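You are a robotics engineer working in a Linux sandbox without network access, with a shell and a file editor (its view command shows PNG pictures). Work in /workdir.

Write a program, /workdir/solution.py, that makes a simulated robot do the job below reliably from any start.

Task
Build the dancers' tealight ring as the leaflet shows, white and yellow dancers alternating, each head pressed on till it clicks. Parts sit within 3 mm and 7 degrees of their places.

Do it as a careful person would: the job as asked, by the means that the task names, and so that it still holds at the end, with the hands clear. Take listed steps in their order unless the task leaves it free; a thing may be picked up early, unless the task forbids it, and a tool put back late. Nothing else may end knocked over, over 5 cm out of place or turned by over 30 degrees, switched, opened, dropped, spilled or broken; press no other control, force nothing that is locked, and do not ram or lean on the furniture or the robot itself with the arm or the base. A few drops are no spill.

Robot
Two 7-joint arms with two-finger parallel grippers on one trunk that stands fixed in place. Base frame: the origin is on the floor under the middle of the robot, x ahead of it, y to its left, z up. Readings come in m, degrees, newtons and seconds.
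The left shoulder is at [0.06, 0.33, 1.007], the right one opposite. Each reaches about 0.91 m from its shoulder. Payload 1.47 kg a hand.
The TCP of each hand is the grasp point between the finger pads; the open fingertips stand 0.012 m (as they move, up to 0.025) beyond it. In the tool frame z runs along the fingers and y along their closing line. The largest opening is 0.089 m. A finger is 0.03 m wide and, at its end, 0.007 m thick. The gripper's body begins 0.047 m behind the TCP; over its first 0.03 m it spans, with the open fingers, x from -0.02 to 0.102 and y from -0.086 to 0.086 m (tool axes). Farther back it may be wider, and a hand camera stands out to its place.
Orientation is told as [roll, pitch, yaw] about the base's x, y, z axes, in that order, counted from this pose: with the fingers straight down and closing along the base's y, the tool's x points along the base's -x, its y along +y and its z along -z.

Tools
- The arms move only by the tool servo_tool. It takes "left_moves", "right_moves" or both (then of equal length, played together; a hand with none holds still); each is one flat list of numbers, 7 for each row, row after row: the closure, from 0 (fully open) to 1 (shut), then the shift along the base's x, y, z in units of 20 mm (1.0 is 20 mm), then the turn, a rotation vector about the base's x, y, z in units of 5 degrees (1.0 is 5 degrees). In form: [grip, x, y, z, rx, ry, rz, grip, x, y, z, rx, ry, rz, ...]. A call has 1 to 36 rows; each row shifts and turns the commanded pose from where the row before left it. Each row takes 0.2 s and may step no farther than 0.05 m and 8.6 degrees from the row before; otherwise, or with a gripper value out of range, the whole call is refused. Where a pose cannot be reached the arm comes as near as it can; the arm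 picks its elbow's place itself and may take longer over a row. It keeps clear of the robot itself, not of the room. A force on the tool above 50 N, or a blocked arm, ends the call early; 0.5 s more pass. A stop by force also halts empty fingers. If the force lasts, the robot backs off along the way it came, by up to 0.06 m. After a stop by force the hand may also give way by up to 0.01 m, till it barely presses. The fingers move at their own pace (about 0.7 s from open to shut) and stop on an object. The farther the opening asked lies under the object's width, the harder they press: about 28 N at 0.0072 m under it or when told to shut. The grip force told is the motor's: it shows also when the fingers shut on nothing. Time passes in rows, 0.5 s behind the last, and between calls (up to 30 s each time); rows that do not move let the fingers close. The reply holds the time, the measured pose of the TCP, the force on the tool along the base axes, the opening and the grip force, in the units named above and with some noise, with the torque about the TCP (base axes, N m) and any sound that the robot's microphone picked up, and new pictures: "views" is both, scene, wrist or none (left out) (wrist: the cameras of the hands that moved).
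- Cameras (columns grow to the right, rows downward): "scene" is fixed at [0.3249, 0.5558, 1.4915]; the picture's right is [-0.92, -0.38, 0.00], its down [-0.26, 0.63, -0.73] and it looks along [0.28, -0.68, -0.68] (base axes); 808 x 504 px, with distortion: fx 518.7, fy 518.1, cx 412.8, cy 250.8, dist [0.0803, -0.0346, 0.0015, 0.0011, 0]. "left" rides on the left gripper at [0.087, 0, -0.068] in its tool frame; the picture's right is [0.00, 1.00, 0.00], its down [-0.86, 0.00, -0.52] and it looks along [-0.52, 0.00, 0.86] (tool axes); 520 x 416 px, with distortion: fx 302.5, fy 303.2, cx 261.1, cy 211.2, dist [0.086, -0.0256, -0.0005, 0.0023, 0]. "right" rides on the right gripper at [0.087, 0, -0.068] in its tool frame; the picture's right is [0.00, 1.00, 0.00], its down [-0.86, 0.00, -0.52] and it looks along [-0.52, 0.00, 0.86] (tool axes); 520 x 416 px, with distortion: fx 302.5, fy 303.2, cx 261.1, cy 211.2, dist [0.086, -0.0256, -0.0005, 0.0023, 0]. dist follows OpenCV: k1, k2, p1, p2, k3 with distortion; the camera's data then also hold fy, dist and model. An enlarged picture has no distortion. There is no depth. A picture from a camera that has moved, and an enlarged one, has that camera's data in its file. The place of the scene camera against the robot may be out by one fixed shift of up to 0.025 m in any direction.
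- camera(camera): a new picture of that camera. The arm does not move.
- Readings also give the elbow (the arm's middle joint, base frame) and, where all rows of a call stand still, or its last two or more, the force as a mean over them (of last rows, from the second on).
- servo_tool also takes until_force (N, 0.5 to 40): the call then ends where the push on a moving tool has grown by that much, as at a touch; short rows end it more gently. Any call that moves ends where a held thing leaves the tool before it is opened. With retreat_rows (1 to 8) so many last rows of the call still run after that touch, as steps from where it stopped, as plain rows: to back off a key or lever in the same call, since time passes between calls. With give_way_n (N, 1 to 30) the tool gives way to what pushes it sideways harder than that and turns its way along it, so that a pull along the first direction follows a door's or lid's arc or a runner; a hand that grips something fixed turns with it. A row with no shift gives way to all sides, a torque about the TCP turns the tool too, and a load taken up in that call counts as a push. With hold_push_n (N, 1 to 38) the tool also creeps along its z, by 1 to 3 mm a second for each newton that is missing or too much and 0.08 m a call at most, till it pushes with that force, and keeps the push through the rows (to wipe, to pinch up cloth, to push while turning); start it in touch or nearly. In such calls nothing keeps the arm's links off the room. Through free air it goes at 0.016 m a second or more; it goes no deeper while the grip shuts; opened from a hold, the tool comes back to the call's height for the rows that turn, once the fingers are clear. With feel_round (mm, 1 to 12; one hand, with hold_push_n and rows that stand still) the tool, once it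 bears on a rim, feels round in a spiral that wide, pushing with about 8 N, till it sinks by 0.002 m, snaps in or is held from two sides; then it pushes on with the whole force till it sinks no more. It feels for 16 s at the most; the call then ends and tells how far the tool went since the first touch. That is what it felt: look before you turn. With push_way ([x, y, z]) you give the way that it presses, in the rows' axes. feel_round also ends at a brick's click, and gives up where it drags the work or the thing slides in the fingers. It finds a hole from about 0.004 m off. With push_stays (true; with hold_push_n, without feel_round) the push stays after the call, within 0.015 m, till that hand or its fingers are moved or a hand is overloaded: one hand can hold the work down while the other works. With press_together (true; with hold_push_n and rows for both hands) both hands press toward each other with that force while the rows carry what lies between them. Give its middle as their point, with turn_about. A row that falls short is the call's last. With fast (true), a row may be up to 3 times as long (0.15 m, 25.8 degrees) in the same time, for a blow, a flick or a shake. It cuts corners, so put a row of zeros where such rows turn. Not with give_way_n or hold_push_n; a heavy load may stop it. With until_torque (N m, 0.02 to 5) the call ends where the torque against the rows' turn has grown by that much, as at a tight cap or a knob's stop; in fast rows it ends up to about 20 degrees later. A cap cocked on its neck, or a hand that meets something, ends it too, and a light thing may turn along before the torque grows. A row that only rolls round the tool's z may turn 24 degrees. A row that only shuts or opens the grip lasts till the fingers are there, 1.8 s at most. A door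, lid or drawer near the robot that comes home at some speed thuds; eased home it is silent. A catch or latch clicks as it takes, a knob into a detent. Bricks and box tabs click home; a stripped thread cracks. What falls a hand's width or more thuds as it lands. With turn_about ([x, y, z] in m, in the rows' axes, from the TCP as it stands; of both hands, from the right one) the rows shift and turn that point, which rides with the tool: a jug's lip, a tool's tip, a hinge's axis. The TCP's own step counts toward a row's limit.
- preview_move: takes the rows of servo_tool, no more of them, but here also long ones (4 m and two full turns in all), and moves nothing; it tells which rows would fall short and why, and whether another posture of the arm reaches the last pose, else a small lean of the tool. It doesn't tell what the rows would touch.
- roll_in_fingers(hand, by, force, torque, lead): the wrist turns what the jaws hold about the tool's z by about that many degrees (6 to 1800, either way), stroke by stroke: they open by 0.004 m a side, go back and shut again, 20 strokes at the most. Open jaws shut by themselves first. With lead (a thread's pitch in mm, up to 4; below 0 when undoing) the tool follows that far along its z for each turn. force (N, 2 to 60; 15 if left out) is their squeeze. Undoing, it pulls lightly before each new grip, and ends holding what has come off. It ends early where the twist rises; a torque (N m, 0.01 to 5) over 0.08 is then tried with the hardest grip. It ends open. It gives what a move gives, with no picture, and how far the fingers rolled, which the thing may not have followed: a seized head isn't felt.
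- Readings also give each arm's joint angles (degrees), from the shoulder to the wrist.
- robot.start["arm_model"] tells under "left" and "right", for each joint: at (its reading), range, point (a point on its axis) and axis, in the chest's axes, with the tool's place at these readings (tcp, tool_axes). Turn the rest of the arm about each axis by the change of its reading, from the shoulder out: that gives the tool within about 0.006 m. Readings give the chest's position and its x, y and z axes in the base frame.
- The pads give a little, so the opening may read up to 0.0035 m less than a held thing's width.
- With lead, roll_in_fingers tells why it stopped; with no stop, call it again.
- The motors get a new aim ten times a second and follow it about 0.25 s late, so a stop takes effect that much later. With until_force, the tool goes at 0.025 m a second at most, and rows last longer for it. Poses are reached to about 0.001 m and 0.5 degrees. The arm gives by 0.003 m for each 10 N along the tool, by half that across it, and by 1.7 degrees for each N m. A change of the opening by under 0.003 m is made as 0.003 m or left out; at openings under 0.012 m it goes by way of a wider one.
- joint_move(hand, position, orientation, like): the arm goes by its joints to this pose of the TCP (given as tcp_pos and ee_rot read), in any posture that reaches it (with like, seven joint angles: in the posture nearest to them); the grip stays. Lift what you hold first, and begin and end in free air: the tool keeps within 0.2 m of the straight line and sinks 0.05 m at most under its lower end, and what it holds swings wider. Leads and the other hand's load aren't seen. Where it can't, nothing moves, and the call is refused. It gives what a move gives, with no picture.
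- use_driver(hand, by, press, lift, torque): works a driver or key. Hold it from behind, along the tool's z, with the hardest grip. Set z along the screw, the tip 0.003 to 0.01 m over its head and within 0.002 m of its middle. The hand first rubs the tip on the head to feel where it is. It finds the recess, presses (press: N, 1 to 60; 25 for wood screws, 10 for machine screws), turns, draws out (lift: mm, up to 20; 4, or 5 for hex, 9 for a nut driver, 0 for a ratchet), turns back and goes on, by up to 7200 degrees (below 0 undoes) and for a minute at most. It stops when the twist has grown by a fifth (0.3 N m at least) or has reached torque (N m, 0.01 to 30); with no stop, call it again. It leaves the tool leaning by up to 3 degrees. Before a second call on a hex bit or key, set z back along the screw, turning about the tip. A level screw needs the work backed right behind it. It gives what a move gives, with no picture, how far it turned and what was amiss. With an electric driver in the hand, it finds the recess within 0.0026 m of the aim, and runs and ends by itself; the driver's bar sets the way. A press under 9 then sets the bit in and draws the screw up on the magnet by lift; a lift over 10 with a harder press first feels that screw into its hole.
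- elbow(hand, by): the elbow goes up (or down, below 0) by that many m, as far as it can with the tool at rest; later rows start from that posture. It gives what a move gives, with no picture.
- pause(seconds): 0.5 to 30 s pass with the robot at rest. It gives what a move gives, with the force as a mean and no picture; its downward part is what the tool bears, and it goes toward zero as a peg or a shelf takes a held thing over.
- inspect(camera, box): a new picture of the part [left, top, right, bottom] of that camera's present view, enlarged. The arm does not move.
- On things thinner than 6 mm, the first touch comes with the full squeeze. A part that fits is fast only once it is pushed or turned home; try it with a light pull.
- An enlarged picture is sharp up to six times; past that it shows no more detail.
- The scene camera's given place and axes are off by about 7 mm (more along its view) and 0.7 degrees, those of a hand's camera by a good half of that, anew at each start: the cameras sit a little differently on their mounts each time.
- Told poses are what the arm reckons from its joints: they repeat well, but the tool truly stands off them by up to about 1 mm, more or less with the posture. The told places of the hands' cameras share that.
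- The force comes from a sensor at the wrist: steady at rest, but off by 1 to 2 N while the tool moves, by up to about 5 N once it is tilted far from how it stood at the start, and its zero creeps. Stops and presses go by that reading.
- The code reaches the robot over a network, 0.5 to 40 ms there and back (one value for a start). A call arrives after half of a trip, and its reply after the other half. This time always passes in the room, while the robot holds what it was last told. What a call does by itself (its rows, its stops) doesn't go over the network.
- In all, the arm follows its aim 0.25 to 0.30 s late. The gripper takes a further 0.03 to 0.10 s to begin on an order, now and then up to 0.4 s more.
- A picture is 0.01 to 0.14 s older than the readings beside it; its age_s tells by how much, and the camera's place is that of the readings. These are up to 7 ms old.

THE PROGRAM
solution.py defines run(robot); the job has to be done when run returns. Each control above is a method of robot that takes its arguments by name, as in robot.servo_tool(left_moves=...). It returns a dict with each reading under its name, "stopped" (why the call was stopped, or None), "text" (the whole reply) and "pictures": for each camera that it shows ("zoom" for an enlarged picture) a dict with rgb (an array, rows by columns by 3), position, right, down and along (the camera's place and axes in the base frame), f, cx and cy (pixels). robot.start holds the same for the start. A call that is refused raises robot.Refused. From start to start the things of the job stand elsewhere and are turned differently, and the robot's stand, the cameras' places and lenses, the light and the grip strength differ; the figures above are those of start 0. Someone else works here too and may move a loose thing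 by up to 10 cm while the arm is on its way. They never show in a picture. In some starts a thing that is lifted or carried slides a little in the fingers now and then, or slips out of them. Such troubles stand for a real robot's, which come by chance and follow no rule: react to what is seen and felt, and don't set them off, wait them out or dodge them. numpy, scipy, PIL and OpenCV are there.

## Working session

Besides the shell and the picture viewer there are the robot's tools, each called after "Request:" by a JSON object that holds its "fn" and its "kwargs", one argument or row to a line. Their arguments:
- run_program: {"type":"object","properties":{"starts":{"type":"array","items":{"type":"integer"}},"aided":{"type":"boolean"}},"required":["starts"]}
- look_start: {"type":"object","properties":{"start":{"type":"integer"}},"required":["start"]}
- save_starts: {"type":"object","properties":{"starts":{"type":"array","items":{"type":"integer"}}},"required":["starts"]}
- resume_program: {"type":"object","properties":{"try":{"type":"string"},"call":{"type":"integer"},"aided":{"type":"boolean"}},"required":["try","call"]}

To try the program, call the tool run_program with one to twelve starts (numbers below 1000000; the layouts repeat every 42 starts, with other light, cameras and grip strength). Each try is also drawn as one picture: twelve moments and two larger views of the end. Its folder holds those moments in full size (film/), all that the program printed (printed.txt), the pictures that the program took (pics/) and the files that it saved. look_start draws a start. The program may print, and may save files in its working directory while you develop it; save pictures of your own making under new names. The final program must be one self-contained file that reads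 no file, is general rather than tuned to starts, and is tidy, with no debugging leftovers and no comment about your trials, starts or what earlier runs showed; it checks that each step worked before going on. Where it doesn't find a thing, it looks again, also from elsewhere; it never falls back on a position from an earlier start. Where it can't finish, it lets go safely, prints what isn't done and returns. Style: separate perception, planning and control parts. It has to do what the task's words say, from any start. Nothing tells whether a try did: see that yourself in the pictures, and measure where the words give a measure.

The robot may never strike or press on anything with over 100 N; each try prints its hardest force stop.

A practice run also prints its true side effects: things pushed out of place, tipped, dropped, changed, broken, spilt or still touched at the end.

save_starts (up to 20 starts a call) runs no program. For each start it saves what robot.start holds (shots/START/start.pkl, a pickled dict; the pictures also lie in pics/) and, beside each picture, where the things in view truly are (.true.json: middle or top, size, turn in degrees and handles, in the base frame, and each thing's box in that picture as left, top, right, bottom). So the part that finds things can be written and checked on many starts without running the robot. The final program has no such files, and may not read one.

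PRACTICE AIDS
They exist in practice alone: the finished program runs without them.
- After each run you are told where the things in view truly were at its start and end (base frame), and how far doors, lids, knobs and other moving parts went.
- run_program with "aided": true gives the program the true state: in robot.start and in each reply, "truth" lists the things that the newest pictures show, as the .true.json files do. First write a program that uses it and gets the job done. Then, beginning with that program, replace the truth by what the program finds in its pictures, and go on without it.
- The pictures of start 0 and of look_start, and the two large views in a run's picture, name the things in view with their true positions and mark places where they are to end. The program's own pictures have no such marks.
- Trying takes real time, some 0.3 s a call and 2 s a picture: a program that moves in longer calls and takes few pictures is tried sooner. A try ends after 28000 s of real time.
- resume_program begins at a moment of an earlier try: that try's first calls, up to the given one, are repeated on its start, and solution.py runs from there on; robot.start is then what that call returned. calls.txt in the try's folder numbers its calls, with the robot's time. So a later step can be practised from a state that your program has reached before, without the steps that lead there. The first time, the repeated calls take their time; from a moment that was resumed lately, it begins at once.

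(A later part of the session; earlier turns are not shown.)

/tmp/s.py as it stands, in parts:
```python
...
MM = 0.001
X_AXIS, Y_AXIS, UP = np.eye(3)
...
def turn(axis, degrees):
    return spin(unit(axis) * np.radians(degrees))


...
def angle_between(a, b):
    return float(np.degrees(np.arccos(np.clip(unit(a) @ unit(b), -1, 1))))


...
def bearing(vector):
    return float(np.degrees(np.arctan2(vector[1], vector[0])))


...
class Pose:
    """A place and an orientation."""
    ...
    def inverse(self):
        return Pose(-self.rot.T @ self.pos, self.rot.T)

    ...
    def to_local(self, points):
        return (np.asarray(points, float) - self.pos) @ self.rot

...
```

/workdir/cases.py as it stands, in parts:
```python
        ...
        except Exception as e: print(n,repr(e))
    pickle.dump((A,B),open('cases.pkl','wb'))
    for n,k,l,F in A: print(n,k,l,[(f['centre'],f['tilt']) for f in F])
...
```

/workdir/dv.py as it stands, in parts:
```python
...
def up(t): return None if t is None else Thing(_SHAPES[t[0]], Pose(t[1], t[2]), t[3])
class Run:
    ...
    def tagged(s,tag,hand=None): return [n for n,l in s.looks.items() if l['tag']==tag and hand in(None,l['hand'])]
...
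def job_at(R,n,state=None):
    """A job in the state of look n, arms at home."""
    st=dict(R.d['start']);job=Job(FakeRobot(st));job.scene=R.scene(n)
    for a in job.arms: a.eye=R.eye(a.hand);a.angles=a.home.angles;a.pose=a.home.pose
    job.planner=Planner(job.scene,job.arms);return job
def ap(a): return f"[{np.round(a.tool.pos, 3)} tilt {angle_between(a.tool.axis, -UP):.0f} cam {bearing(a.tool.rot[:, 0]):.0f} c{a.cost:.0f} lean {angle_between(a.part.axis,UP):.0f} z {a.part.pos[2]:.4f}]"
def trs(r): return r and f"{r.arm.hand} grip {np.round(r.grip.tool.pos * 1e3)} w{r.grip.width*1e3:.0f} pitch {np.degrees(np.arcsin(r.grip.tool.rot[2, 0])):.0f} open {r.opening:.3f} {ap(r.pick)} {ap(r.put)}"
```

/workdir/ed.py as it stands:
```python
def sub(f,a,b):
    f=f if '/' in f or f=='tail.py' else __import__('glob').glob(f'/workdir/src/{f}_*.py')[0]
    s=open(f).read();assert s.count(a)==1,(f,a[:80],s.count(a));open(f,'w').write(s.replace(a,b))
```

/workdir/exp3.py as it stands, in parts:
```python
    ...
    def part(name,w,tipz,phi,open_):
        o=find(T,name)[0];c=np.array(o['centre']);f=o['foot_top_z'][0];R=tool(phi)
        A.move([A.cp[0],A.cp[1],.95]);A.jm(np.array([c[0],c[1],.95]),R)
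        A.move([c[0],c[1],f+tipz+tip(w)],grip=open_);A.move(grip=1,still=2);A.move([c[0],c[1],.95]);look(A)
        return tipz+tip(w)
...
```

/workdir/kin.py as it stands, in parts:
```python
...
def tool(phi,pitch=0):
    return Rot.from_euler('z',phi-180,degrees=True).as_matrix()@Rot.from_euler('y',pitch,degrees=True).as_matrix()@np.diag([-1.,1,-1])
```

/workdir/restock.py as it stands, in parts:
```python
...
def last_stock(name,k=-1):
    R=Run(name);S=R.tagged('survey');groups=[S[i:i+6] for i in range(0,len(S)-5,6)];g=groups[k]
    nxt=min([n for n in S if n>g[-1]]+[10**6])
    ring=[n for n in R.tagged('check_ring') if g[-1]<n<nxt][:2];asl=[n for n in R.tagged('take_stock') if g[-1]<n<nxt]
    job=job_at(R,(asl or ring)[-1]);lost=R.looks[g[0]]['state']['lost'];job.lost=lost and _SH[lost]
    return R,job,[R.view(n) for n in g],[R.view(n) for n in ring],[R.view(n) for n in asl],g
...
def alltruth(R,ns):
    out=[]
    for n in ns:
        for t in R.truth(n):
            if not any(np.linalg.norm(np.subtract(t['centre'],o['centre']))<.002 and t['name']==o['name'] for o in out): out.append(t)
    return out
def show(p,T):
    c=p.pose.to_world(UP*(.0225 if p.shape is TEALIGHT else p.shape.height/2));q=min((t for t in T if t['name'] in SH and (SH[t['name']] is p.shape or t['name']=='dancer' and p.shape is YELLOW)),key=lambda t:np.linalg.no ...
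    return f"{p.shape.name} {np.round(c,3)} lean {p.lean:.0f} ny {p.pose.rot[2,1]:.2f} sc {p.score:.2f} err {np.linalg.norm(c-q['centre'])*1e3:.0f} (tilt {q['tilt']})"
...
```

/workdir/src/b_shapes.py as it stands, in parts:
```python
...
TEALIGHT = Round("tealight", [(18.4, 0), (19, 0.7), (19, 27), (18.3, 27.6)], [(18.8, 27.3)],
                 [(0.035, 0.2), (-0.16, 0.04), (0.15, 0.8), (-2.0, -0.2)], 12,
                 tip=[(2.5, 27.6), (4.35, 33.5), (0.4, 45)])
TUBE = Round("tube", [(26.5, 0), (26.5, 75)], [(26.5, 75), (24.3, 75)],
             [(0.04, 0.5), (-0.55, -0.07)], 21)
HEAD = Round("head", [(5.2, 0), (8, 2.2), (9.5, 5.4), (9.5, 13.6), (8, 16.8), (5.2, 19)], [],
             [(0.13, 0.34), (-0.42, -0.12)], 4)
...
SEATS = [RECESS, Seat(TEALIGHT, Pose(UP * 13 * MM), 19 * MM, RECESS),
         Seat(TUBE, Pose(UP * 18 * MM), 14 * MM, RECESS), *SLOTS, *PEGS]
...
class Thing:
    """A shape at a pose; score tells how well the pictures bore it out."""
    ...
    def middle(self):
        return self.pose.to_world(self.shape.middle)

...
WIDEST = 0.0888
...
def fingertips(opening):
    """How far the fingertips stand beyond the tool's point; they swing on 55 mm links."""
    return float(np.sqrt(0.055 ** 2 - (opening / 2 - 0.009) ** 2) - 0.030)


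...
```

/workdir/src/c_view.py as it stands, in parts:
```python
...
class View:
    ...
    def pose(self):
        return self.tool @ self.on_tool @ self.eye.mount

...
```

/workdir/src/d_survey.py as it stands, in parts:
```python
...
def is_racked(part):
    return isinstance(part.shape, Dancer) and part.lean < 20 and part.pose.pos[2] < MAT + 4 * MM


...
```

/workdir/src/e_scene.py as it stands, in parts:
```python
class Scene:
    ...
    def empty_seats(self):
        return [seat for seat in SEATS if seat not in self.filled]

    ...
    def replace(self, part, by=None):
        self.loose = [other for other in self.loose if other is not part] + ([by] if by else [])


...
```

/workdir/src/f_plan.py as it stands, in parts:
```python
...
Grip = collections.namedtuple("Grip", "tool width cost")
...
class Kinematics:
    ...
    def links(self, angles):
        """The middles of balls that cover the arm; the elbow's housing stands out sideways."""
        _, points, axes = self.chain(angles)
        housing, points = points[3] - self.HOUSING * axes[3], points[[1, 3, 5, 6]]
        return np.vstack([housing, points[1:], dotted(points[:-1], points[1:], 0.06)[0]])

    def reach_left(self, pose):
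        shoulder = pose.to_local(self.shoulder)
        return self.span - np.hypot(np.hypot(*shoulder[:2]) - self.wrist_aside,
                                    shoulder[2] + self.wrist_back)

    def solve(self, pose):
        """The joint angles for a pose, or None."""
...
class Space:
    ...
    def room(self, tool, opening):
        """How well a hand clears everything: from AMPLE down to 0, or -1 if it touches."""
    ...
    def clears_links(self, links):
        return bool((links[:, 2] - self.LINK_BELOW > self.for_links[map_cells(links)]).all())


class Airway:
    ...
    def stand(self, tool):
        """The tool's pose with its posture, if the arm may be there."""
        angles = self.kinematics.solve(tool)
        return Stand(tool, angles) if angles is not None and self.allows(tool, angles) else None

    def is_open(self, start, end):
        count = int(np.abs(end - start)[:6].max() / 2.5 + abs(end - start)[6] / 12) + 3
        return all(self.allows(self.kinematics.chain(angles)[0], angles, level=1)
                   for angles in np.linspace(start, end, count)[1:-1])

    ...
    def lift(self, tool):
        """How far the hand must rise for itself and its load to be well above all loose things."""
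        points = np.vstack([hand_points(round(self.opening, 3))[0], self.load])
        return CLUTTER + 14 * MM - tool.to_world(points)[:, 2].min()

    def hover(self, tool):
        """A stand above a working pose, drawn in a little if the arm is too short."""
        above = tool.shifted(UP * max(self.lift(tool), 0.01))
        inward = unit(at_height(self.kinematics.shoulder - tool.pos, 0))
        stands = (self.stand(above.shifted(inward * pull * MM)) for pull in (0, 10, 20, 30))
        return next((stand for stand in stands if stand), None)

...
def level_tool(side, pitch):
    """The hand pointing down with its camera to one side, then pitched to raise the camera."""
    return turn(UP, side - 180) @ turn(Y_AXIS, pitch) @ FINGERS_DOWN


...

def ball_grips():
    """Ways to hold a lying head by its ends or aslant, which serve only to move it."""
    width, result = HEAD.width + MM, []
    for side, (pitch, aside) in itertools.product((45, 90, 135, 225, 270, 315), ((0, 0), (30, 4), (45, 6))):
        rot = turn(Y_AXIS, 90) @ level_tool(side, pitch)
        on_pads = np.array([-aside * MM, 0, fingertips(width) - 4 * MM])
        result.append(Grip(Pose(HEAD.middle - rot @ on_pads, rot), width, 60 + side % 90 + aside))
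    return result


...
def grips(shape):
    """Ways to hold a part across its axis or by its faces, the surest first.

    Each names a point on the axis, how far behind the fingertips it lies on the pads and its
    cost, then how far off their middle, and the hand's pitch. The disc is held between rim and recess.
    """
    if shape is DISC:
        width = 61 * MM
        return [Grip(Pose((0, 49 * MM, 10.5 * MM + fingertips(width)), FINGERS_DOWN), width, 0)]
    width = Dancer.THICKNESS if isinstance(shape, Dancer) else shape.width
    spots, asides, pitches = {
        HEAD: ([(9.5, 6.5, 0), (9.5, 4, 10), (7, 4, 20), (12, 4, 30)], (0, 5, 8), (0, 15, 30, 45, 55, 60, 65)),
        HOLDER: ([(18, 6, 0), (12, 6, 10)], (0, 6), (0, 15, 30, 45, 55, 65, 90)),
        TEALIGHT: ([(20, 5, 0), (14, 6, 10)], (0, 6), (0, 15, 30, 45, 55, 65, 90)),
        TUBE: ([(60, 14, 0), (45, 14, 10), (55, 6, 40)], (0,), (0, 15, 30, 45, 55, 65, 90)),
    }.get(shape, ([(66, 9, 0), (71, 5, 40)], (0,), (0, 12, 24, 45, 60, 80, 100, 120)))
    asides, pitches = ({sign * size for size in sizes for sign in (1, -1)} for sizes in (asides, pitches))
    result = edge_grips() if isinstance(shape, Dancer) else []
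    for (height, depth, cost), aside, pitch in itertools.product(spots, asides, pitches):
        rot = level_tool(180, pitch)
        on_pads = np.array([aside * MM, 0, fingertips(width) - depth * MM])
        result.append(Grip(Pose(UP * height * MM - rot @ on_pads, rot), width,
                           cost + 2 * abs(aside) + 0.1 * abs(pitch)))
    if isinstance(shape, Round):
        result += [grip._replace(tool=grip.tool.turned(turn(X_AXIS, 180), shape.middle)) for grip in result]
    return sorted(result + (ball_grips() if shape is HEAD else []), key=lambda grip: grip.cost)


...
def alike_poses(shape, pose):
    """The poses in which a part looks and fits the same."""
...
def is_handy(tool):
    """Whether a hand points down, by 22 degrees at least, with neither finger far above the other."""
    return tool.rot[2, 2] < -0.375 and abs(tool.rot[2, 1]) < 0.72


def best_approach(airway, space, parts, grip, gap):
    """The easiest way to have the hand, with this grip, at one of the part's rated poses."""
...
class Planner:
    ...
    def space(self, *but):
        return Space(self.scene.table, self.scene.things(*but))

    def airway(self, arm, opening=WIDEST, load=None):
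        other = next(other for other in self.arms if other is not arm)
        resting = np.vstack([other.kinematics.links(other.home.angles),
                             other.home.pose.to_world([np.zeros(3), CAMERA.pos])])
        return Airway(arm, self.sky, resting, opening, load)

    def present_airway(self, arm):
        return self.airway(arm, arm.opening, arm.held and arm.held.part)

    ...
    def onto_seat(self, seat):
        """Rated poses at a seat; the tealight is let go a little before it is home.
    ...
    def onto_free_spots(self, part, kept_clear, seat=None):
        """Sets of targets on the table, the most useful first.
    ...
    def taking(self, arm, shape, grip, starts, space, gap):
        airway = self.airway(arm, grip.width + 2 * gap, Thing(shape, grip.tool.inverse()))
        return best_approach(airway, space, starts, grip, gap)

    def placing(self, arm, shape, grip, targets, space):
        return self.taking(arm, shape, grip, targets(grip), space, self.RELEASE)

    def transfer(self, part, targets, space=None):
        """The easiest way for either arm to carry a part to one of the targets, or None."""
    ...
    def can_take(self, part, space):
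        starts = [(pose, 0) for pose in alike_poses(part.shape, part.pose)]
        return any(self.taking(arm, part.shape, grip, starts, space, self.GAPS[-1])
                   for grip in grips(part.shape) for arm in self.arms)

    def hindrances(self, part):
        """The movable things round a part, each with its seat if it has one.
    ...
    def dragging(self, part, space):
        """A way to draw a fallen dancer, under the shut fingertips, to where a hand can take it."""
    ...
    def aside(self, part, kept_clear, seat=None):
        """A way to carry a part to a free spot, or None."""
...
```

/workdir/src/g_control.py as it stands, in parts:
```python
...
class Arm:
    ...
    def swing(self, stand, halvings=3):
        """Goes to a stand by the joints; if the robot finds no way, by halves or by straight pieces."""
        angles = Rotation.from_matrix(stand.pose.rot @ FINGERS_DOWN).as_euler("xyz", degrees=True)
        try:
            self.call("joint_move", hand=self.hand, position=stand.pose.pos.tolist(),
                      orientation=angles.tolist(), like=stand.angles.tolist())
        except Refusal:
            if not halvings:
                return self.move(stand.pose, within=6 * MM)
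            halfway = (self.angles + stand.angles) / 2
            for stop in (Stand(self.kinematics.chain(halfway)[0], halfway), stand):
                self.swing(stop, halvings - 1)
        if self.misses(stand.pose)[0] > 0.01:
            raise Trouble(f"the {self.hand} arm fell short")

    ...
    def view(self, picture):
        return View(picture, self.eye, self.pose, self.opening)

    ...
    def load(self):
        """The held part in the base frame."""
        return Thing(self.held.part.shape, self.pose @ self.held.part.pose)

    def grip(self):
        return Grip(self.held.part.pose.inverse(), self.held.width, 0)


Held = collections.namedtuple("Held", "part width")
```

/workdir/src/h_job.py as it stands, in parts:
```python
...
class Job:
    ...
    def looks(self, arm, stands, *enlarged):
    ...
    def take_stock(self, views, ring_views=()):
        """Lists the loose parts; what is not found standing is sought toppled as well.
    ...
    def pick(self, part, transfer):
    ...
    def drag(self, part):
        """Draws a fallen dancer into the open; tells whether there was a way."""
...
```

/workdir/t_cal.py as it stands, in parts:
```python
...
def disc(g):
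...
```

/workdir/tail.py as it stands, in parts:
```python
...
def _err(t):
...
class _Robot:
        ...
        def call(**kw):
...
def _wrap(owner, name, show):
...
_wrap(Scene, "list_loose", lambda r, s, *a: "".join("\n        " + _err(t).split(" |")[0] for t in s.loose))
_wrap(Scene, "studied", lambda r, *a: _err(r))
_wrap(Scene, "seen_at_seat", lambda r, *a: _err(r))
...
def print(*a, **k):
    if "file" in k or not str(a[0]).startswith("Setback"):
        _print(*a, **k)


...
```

```bash
cd /workdir && cat > t_far.py <<'E'
from cases import *
A,B=pickle.load(open('cases.pkl','rb'))
sel=sys.argv[1:]
for name,k,lost,F in A:
    if sel and not any(name.endswith(s) for s in sel): continue
    R,job,V,ring,asl,g=last_stock(name,k);sc=job.scene;t0=time.process_time();job.looks=lambda *a:asl;ex=[]
    def examine(p): ex.append(p);sc.replace(p,p);return p
    job.examine=examine;job.take_stock(V,ring);t1=time.process_time()
    T=alltruth(R,g)
    print(name[-7:],k,lost[0],f'{t1-t0:.0f}s','|'.join(f"{p.shape.name[0]} {p.score:.2f} e{min(np.linalg.norm(p.middle-t['centre']) for t in T if t['name']=='dancer')*1e3:.0f}" for p in ex),end=' ',flush=True)
    c=[p for p in sc.loose if isinstance(p.shape,Dancer) and min(np.linalg.norm(p.middle-f['centre']) for f in F)<.008 and not is_racked(p)]
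    pickle.dump([(p.shape.name,p.pose.pos,p.pose.rot,p.score) for p in sc.loose],open(f'/tmp/loose_{name}_{k}.pkl','wb'))
    print('FOUND' if c else 'MISSED')
E
(python t_far.py 53 100 84 85 86 87 88 89 91 > o1.txt 2>&1 &  python t_far.py 93 94 102 103 126 127 128 129 130 131 132 133 > o2.txt 2>&1; wait); cat o1.txt o2.txt
```

```text
start53 1 w 25s w 0.62 e1 FOUND
start53 4 w 22s w 0.62 e3 FOUND
tart100 4 w 23s w 0.33 e6 FOUND
tart100 5 w 28s w 0.38 e4|w 0.32 e6 FOUND
start84 2 w 34s w 0.50 e1 FOUND
start84 10 w 35s w 0.52 e1 FOUND
start85 2 w 21s w 0.60 e0 FOUND
start86 2 w 22s w 0.58 e0 FOUND
start86 3 y 24s y 0.57 e1|y 0.50 e0 FOUND
start86 4 y 20s y 0.58 e1 FOUND
start87 3 w 22s w 0.63 e1 FOUND
start87 4 y 22s y 0.60 e1 FOUND
start87 5 y 21s y 0.61 e1 FOUND
start88 2 w 27s w 0.59 e1 FOUND
start89 2 w 34s w 0.47 e1 FOUND
start91 2 w 22s w 0.71 e1 FOUND
start91 3 y 18s y 0.63 e1 FOUND
start88 1 w 29s w 0.60 e1 FOUND
start93 2 w 28s w 0.52 e2 FOUND
start93 3 y 17s y 0.48 e3 FOUND
start94 2 w 21s w 0.50 e2 FOUND
start94 3 y 20s y 0.41 e2 FOUND
tart102 2 w 20s w 0.58 e1 FOUND
tart102 3 y 13s y 0.53 e1 FOUND
tart103 3 w 21s w 0.51 e0 FOUND
tart126 2 w 13s w 0.63 e1|w 0.25 e411 FOUND
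tart126 3 y 20s y 0.57 e0 FOUND
tart127 4 y 20s y 0.65 e1 FOUND
tart128 2 w 21s w 0.50 e1 FOUND
tart128 3 w 22s w 0.57 e2 FOUND
tart128 4 y 20s y 0.43 e2 FOUND
tart128 5 y 24s w 0.42 e1|y 0.42 e1 FOUND
tart129 2 w 22s w 0.50 e2 FOUND
tart130 2 w 22s w 0.45 e1 FOUND
tart131 4 w 20s w 0.40 e1 FOUND
tart132 2 w 24s w 0.62 e2 FOUND
tart132 3 y 16s  MISSED
tart133 2 w 25s w 0.52 e2 FOUND
```

```bash
cd /workdir && cat > t_pl.py <<'E'
from cases import *
A,B=pickle.load(open('cases.pkl','rb'))
sel=sys.argv[1:]
for name,k,lost,F in A:
    if sel and not any(name.endswith(s) for s in sel): continue
    R,job,V,ring,asl,g=last_stock(name,k);sc,P=job.scene,job.planner;T=alltruth(R,g+R.tagged('take_stock')[:0])
    sc.loose=[p for p in (up(t) for t in pickle.load(open(f'/tmp/loose_{name}_{k}.pkl','rb'))) if min(np.linalg.norm(p.middle-t['centre']) for t in T+F)<.012]
    for p in [p for p in sc.loose if isinstance(p.shape,Dancer) and not is_racked(p)]:
        if abs(p.lean-90)<3 and p.middle[2]<.747: continue
        seat=[s for s in sc.empty_seats() if s.shape is p.shape][0];t0=time.process_time()
        t=P.transfer(p,P.onto_seat(seat));o=''
        if t: o+=f' direct(tilt {angle_between(t.put.tool.axis,-UP):.0f} cant {t.pick.tool.rot[2,1]:.2f})'
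        a=P.aside(p,[sc.disc.middle],seat)
        if a: o+=f' aside(w{a.grip.width*1e3:.0f} tilt {angle_between(a.pick.tool.axis,-UP):.0f} cant {a.pick.tool.rot[2,1]:.2f} gap {(a.opening-a.grip.width)*500:.0f} to lean {angle_between(a.put.part.axis,UP):.0f})'
        else:
            d=P.dragging(p,P.space(p))
            if d: o+=f' drag {np.linalg.norm(d[2].middle-p.middle)*1e3:.0f}'
            else: o+=' hindr '+str([(h.shape.name[:1],bool(s),P.can_take(p,P.space(p,s or h))) for h,s in P.hindrances(p)])
        print(name[-7:],k,p.shape.name[0],f'z{p.middle[2]:.3f} lean {p.lean:.0f} ny {p.pose.rot[2,1]:.2f}',o,f'{time.process_time()-t0:.0f}s',flush=True)
E
(python t_pl.py 53 100 84 85 86 87 88 89 91 > o1.txt 2>&1 &  python t_pl.py 93 94 102 103 126 127 128 129 130 131 132 133 > o2.txt 2>&1; wait); cat o1.txt o2.txt
```

```text
start53 1 w z0.763 lean 89 ny 1.00  drag 112 0s
start53 4 w z0.757 lean 108 ny 0.95  aside(w52 tilt 2 cant 0.01 gap 10 to lean 90) 2s
tart100 4 w z0.764 lean 76 ny -0.01  aside(w8 tilt 4 cant 0.01 gap 10 to lean 78) 1s
tart100 5 w z0.762 lean 78 ny 0.01  direct(tilt 12 cant 0.01) aside(w8 tilt 66 cant 0.01 gap 10 to lean 0) 1s
tart100 5 w z0.764 lean 76 ny -0.02  aside(w8 tilt 4 cant 0.02 gap 10 to lean 78) 1s
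start84 2 w z0.753 lean 85 ny -0.89  drag 31 0s
start85 2 w z0.823 lean 20 ny 0.34  direct(tilt 0 cant -0.34) aside(w8 tilt 20 cant -0.34 gap 10 to lean 0) 1s
start86 2 w z0.750 lean 83 ny -0.99  drag 120 0s
start86 3 y z0.759 lean 89 ny 0.95  hindr [('y', False, False), ('y', False, False)] 1s
start86 4 y z0.758 lean 90 ny -0.97  drag 50 0s
start87 3 w z0.755 lean 101 ny -0.94  aside(w32 tilt 31 cant -0.30 gap 10 to lean 90) 3s
start87 4 y z0.756 lean 108 ny 0.94  aside(w52 tilt 9 cant 0.15 gap 10 to lean 90) 2s
start88 2 w z0.754 lean 85 ny 0.90  drag 32 0s
start89 2 w z0.780 lean 77 ny -0.20  drag 88 0s
start91 2 w z0.751 lean 90 ny 1.00  aside(w52 tilt 30 cant -0.00 gap 10 to lean 0) 1s
start91 3 y z0.762 lean 90 ny -1.00  aside(w52 tilt 1 cant -0.01 gap 10 to lean 90) 2s
start88 1 w z0.752 lean 85 ny 0.93  drag 22 0s
start93 3 y z0.760 lean 78 ny 0.01  aside(w8 tilt 2 cant -0.01 gap 10 to lean 78) 1s
start94 2 w z0.750 lean 99 ny 0.99  aside(w52 tilt 9 cant 0.02 gap 10 to lean 90) 3s
start94 3 y z0.762 lean 78 ny 0.00  drag 44 0s
tart102 2 w z0.762 lean 91 ny 1.00  aside(w32 tilt 19 cant 0.00 gap 10 to lean 90) 1s
tart102 3 y z0.775 lean 67 ny 0.02  aside(w8 tilt 13 cant 0.02 gap 10 to lean 78) 1s
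tart103 3 w z0.772 lean 58 ny 0.00  direct(tilt 45 cant 0.00) aside(w8 tilt 2 cant -0.00 gap 10 to lean 0) 1s
tart126 2 w z0.755 lean 106 ny -0.96  aside(w32 tilt 16 cant -0.00 gap 10 to lean 90) 3s
tart126 3 y z0.756 lean 100 ny -0.94  aside(w32 tilt 20 cant -0.30 gap 10 to lean 90) 3s
tart127 4 y z0.748 lean 97 ny 0.99  aside(w52 tilt 13 cant 0.00 gap 10 to lean 90) 2s
tart128 2 w z0.747 lean 87 ny -0.98  drag 30 0s
tart128 4 y z0.799 lean 25 ny -0.42  hindr [('w', True, True), ('t', True, True), ('w', True, False), ('w', True, False), ('y', True, False)] 1s
tart128 5 y z0.800 lean 20 ny 0.35  hindr [('w', False, True), ('t', True, True), ('y', True, False), ('w', True, False), ('w', True, False), ('y', True, False)] 2s
tart129 2 w z0.791 lean 53 ny -0.01  drag 102 0s
tart130 2 w z0.795 lean 23 ny -0.39  aside(w52 tilt 8 cant 0.02 gap 10 to lean 0) 1s
tart131 4 w z0.777 lean 65 ny -0.21  drag 144 1s
tart132 2 w z0.748 lean 99 ny 0.99  aside(w52 tilt 24 cant -0.00 gap 10 to lean 90) 2s
tart133 2 w z0.772 lean 90 ny 0.01  drag 85 0s
```

```bash
cd /workdir && python - <<'E'
from ed import sub
sub('h','''        """Frees a part, or takes away a thing that hems it in, if need be out of the ring again."""
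        scene = self.scene
        if self.failures < self.FAILURES_IN_A_ROW / 2 and self.drag(part):
''','''        """Frees a part, or takes away a thing that hems it in, if need be out of the ring again."""
        scene, flat = self.scene, abs(part.pose.rot[2, 1]) > 0.7
        if flat and self.failures < self.FAILURES_IN_A_ROW / 2 and self.drag(part):
''')
E
cat > t_134.py <<'E'
from restock import *
R=Run('025_start134');n=max(R.looks);job=job_at(R,n);sc,P=job.scene,job.planner
p=[p for p in sc.loose if p.shape is TUBE and p.score>.8][0];print(p.middle,p.pose.axis,sc.leaflet.pose.pos,bearing(sc.leaflet.pose.rot[:,0]),sc.leaflet.pose.to_local(p.middle))
sc.loose=[p];sp=P.space(p);print(P.can_take(p,sp),trs(P.aside(p,[sc.disc.middle],SEATS[2])))
c=collections.Counter()
for g in grips(TUBE):
  for pose in alike_poses(TUBE,p.pose):
    tool=pose@g.tool
    for arm in job.arms:
        k=arm.kinematics
        if not is_handy(tool): c['unhandy']+=1;continue
        if k.reach_left(tool)<k.SPARE_REACH: c['reach',arm.hand]+=1;continue
        if sp.room(tool,g.width+.006)<0: c['room',arm.hand]+=1;continue
        a=k.solve(tool)
        if a is None: c['ik']+=1;continue
        if not sp.clears_links(k.links(a)): c['links']+=1;continue
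        if not P.airway(arm,g.width+.006,Thing(TUBE,g.tool.inverse())).hover(tool): c['hover']+=1;continue
        c['ok']+=1
print(c)
cv2.imwrite('pics/a.png',np.hstack([R.view(m).rgb.astype(np.uint8)[...,::-1] for m in R.tagged('survey')[-3:-1]]))
R=Run('025_start133');job=job_at(R,587);l=R.looks[587];arm=job.arms[0];arm.pose=Pose(*l['tool']);arm.angles=arm.kinematics.solve(arm.pose);h=l['state']['held'][0];arm.held=Held(up(h[0]),h[1]);arm.opening=.008
P=job.planner;part=arm.load()
for targets in P.onto_free_spots(part,[job.scene.disc.middle]):
    put=P.placing(arm,part.shape,arm.grip(),targets,P.space())
    if put: break
aw=P.present_airway(arm);print(ap(put),arm.angles.round(),put.hover.angles.round(),arm.home.angles.round(),aw.lift(arm.pose))
folding=np.array([0,1,1,1,1,1,0])
for share in (0,.12,.3,.6,1):
    first,last=(a+share*folding*(aw.home-a) for a in (aw.now,put.hover.angles));print(share,aw.is_open(aw.now,first),aw.is_open(first,last),aw.is_open(last,put.hover.angles))
E
python t_134.py
```

```text
[ 0.7458 -0.1339  0.7662] [ 0.9894 -0.1451 -0.0029] [0.7123 0.1167 0.74  ] -1.2513915454483227 [ 0.0389 -0.2498  0.0262]
False None
Counter({'unhandy': 2952, ('reach', 'left'): 294, ('reach', 'right'): 198, ('room', 'right'): 198, ('room', 'left'): 102})
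[[0.398 0.017 0.815] tilt 61 cam -150 c46 lean 0 z 0.7400] [ 42.  12.   0. 124. -84.  53. -54.] [ 68.   8.   0. 127. -63.  75. -47.] [-39. -38.   0. 123.   0.  95. -39.] 0.000244141718035773
0 True True True
0.12 True True True
0.3 True True True
0.6 True True True
1 True True True
```

View /workdir/pics/a.png

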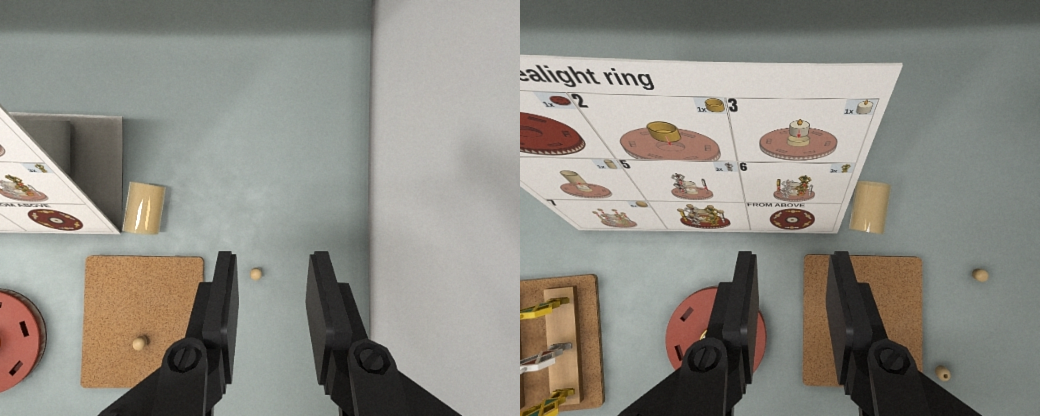

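```bash
cd /workdir && python - <<'E'
from ed import sub
sub('f','''def ball_grips():
    """Ways to hold a lying head by its ends or aslant, which serve only to move it."""
    width, result = HEAD.width + MM, []
    for side, (pitch, aside) in itertools.product((45, 90, 135, 225, 270, 315), ((0, 0), (30, 4), (45, 6))):
        rot = turn(Y_AXIS, 90) @ level_tool(side, pitch)
        on_pads = np.array([-aside * MM, 0, fingertips(width) - 4 * MM])
        result.append(Grip(Pose(HEAD.middle - rot @ on_pads, rot), width, 60 + side % 90 + aside))
    return result
''','''def end_grips(shape):
    """Ways to hold a lying round part by its ends, or a head aslant, which serve only to move it."""
    width, result = shape.height + MM, []
    sides = (45, 90, 135, 225, 270, 315) if shape is HEAD else (90, 270)
    for side, (pitch, aside) in itertools.product(sides, ((0, 0), (30, 4), (45, 6))):
        rot = turn(Y_AXIS, 90) @ level_tool(side, pitch)
        on_pads = np.array([-aside * MM, 0, fingertips(width) + shape.width / 2 - 13.5 * MM])
        result.append(Grip(Pose(shape.middle - rot @ on_pads, rot), width, 60 + side % 90 + aside))
    return result
''')
sub('f','''    return sorted(result + (ball_grips() if shape is HEAD else []), key=lambda grip: grip.cost)
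''','''        result += end_grips(shape) if shape.tip is None else []
    return sorted(result, key=lambda grip: grip.cost)
''')
sub('f','''        airway = self.airway(arm, grip.width + 2 * gap, Thing(shape, grip.tool.inverse()))
        return best_approach(airway, space, starts, grip, gap)
''','''        if grip.width + 2 * gap > WIDEST:
            return None
        airway = self.airway(arm, grip.width + 2 * gap, Thing(shape, grip.tool.inverse()))
        return best_approach(airway, space, starts, grip, gap)
''')
sub('g','''        try:
            self.call("joint_move", hand=self.hand, position=stand.pose.pos.tolist(),
                      orientation=angles.tolist(), like=stand.angles.tolist())
        except Refusal:
''','''        try:
            for _ in range(2):
                self.call("joint_move", hand=self.hand, position=stand.pose.pos.tolist(),
                          orientation=angles.tolist(), like=stand.angles.tolist())
                if "left the tool" not in self.stop:
                    break
        except Refusal:
''')
sub('tail.py','''_wrap(Scene, "studied",''','''_wrap(Scene, "sought_fallen", lambda r, *a: [_err(t).split(" |")[0] for t in r])
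_wrap(Scene, "studied",''')
E
python t_134.py 2>&1 | head -3;  cat > t_101.py <<'E'
from restock import *
R,job,V,ring,asl,g=last_stock('025_start101',int(sys.argv[1]));print(job.lost.name,[SEATS.index(s) for s in job.scene.filled]);job.scene.filled=[SEATS[0]];job.lost=TEALIGHT
job.looks=lambda *a:asl;ex=[];job.examine=lambda p:ex.append(p);t0=time.time();job.take_stock(V,ring);T=alltruth(R,g+R.tagged('check_ring'));print(time.time()-t0)
for p in job.scene.loose+ex:
    if p.shape is TEALIGHT: print(show(p,T),p in ex)
E
python t_101.py -1
```

```text
[ 0.7458 -0.1339  0.7662] [ 0.9894 -0.1451 -0.0029] [0.7123 0.1167 0.74  ] -1.2513915454483227 [ 0.0389 -0.2498  0.0262]
True right grip [30.  0. 38.] w76 pitch 0 open 0.086 [[ 0.744 -0.149  0.792] tilt 30 cam -98 c22 lean 90 z 0.7663] [[ 0.61  -0.148  0.804] tilt 0 cam 90 c2 lean 90 z 0.7745]
Counter({'unhandy': 3132, ('reach', 'left'): 348, ('reach', 'right'): 223, ('room', 'right'): 209, ('room', 'left'): 102, 'ok': 17, 'links': 1})
holder []
26.87357997894287
tealight [0.923 0.585 0.776] lean 130 ny 0.73 sc 0.43 err 680 (tilt 86) False
tealight [0.575 0.003 0.782] lean 87 ny -1.00 sc 0.86 err 1 (tilt 86) True
tealight [0.579 0.006 0.771] lean 137 ny -0.60 sc 0.68 err 14 (tilt 86) True
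tealight [0.57  0.006 0.772] lean 6 ny 0.01 sc 0.45 err 12 (tilt 86) True
```

```bash
cd /workdir && ls && wc -l src/*.py tail.py && cat build.sh dbuild.sh
```

```text
build.sh
cases.pkl
cases.py
cover.py
cover2.py
dbuild.sh
dev.py
dv.py
e1.py
ed.py
endv.py
exp1.py
exp2.py
exp3.py
exp4.py
geo.py
hd.pkl
hd.py
kin.py
lg.sh
lib0.py
lib1.py
lint.py
ll.sh
mont.py
o1.txt
o2.txt
p1.py
pics
proto.py
reg.py
restock.py
runs
short.sh
shots
sm.sh
solution.py
src
src_bak_017
src_bak_018
src_bak_023
src_bak_025
start0
t1.py
t10.py
t2.py
t3.py
t4.py
t5.py
t6.py
t7.py
t8.py
t9.py
t_101.py
t_134.py
t_90.py
t_cal.py
t_close.py
t_col.py
t_edge.py
t_far.py
t_hand.py
t_pl.py
t_ring.py
t_un.py
tail.py
tr.sh
v2.py
v3.py
v4.py
v5.py
v6.py
x.py
x_tail.py
   117 src/a_base.py
   385 src/b_shapes.py
   310 src/c_view.py
   196 src/d_survey.py
    94 src/d_tumble.py
   198 src/e_scene.py
   627 src/f_plan.py
   159 src/g_control.py
   473 src/h_job.py
   233 tail.py
  2792 total
cd /workdir; cat src/[a-z]_*.py > ${1:-solution.py}
# dbuild.sh [stop_at] [try call]
cd /workdir; cat src/[a-z]_*.py tail.py > solution.py
echo "MAX_SETBACKS = ${MS:-4}" >> solution.py; echo "STOP_AT = ${1:-None}" >> solution.py
if [ -n "$2" ]; then echo "RESUME = ('$2', $3)" >> solution.py; else echo "RESUME = None" >> solution.py; fi
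echo "DROPS, SEED, TILT = ${DROPS:-[]}, ${SEED:-0}, ${TILT:-15}" >> solution.py
python lint.py solution.py
```

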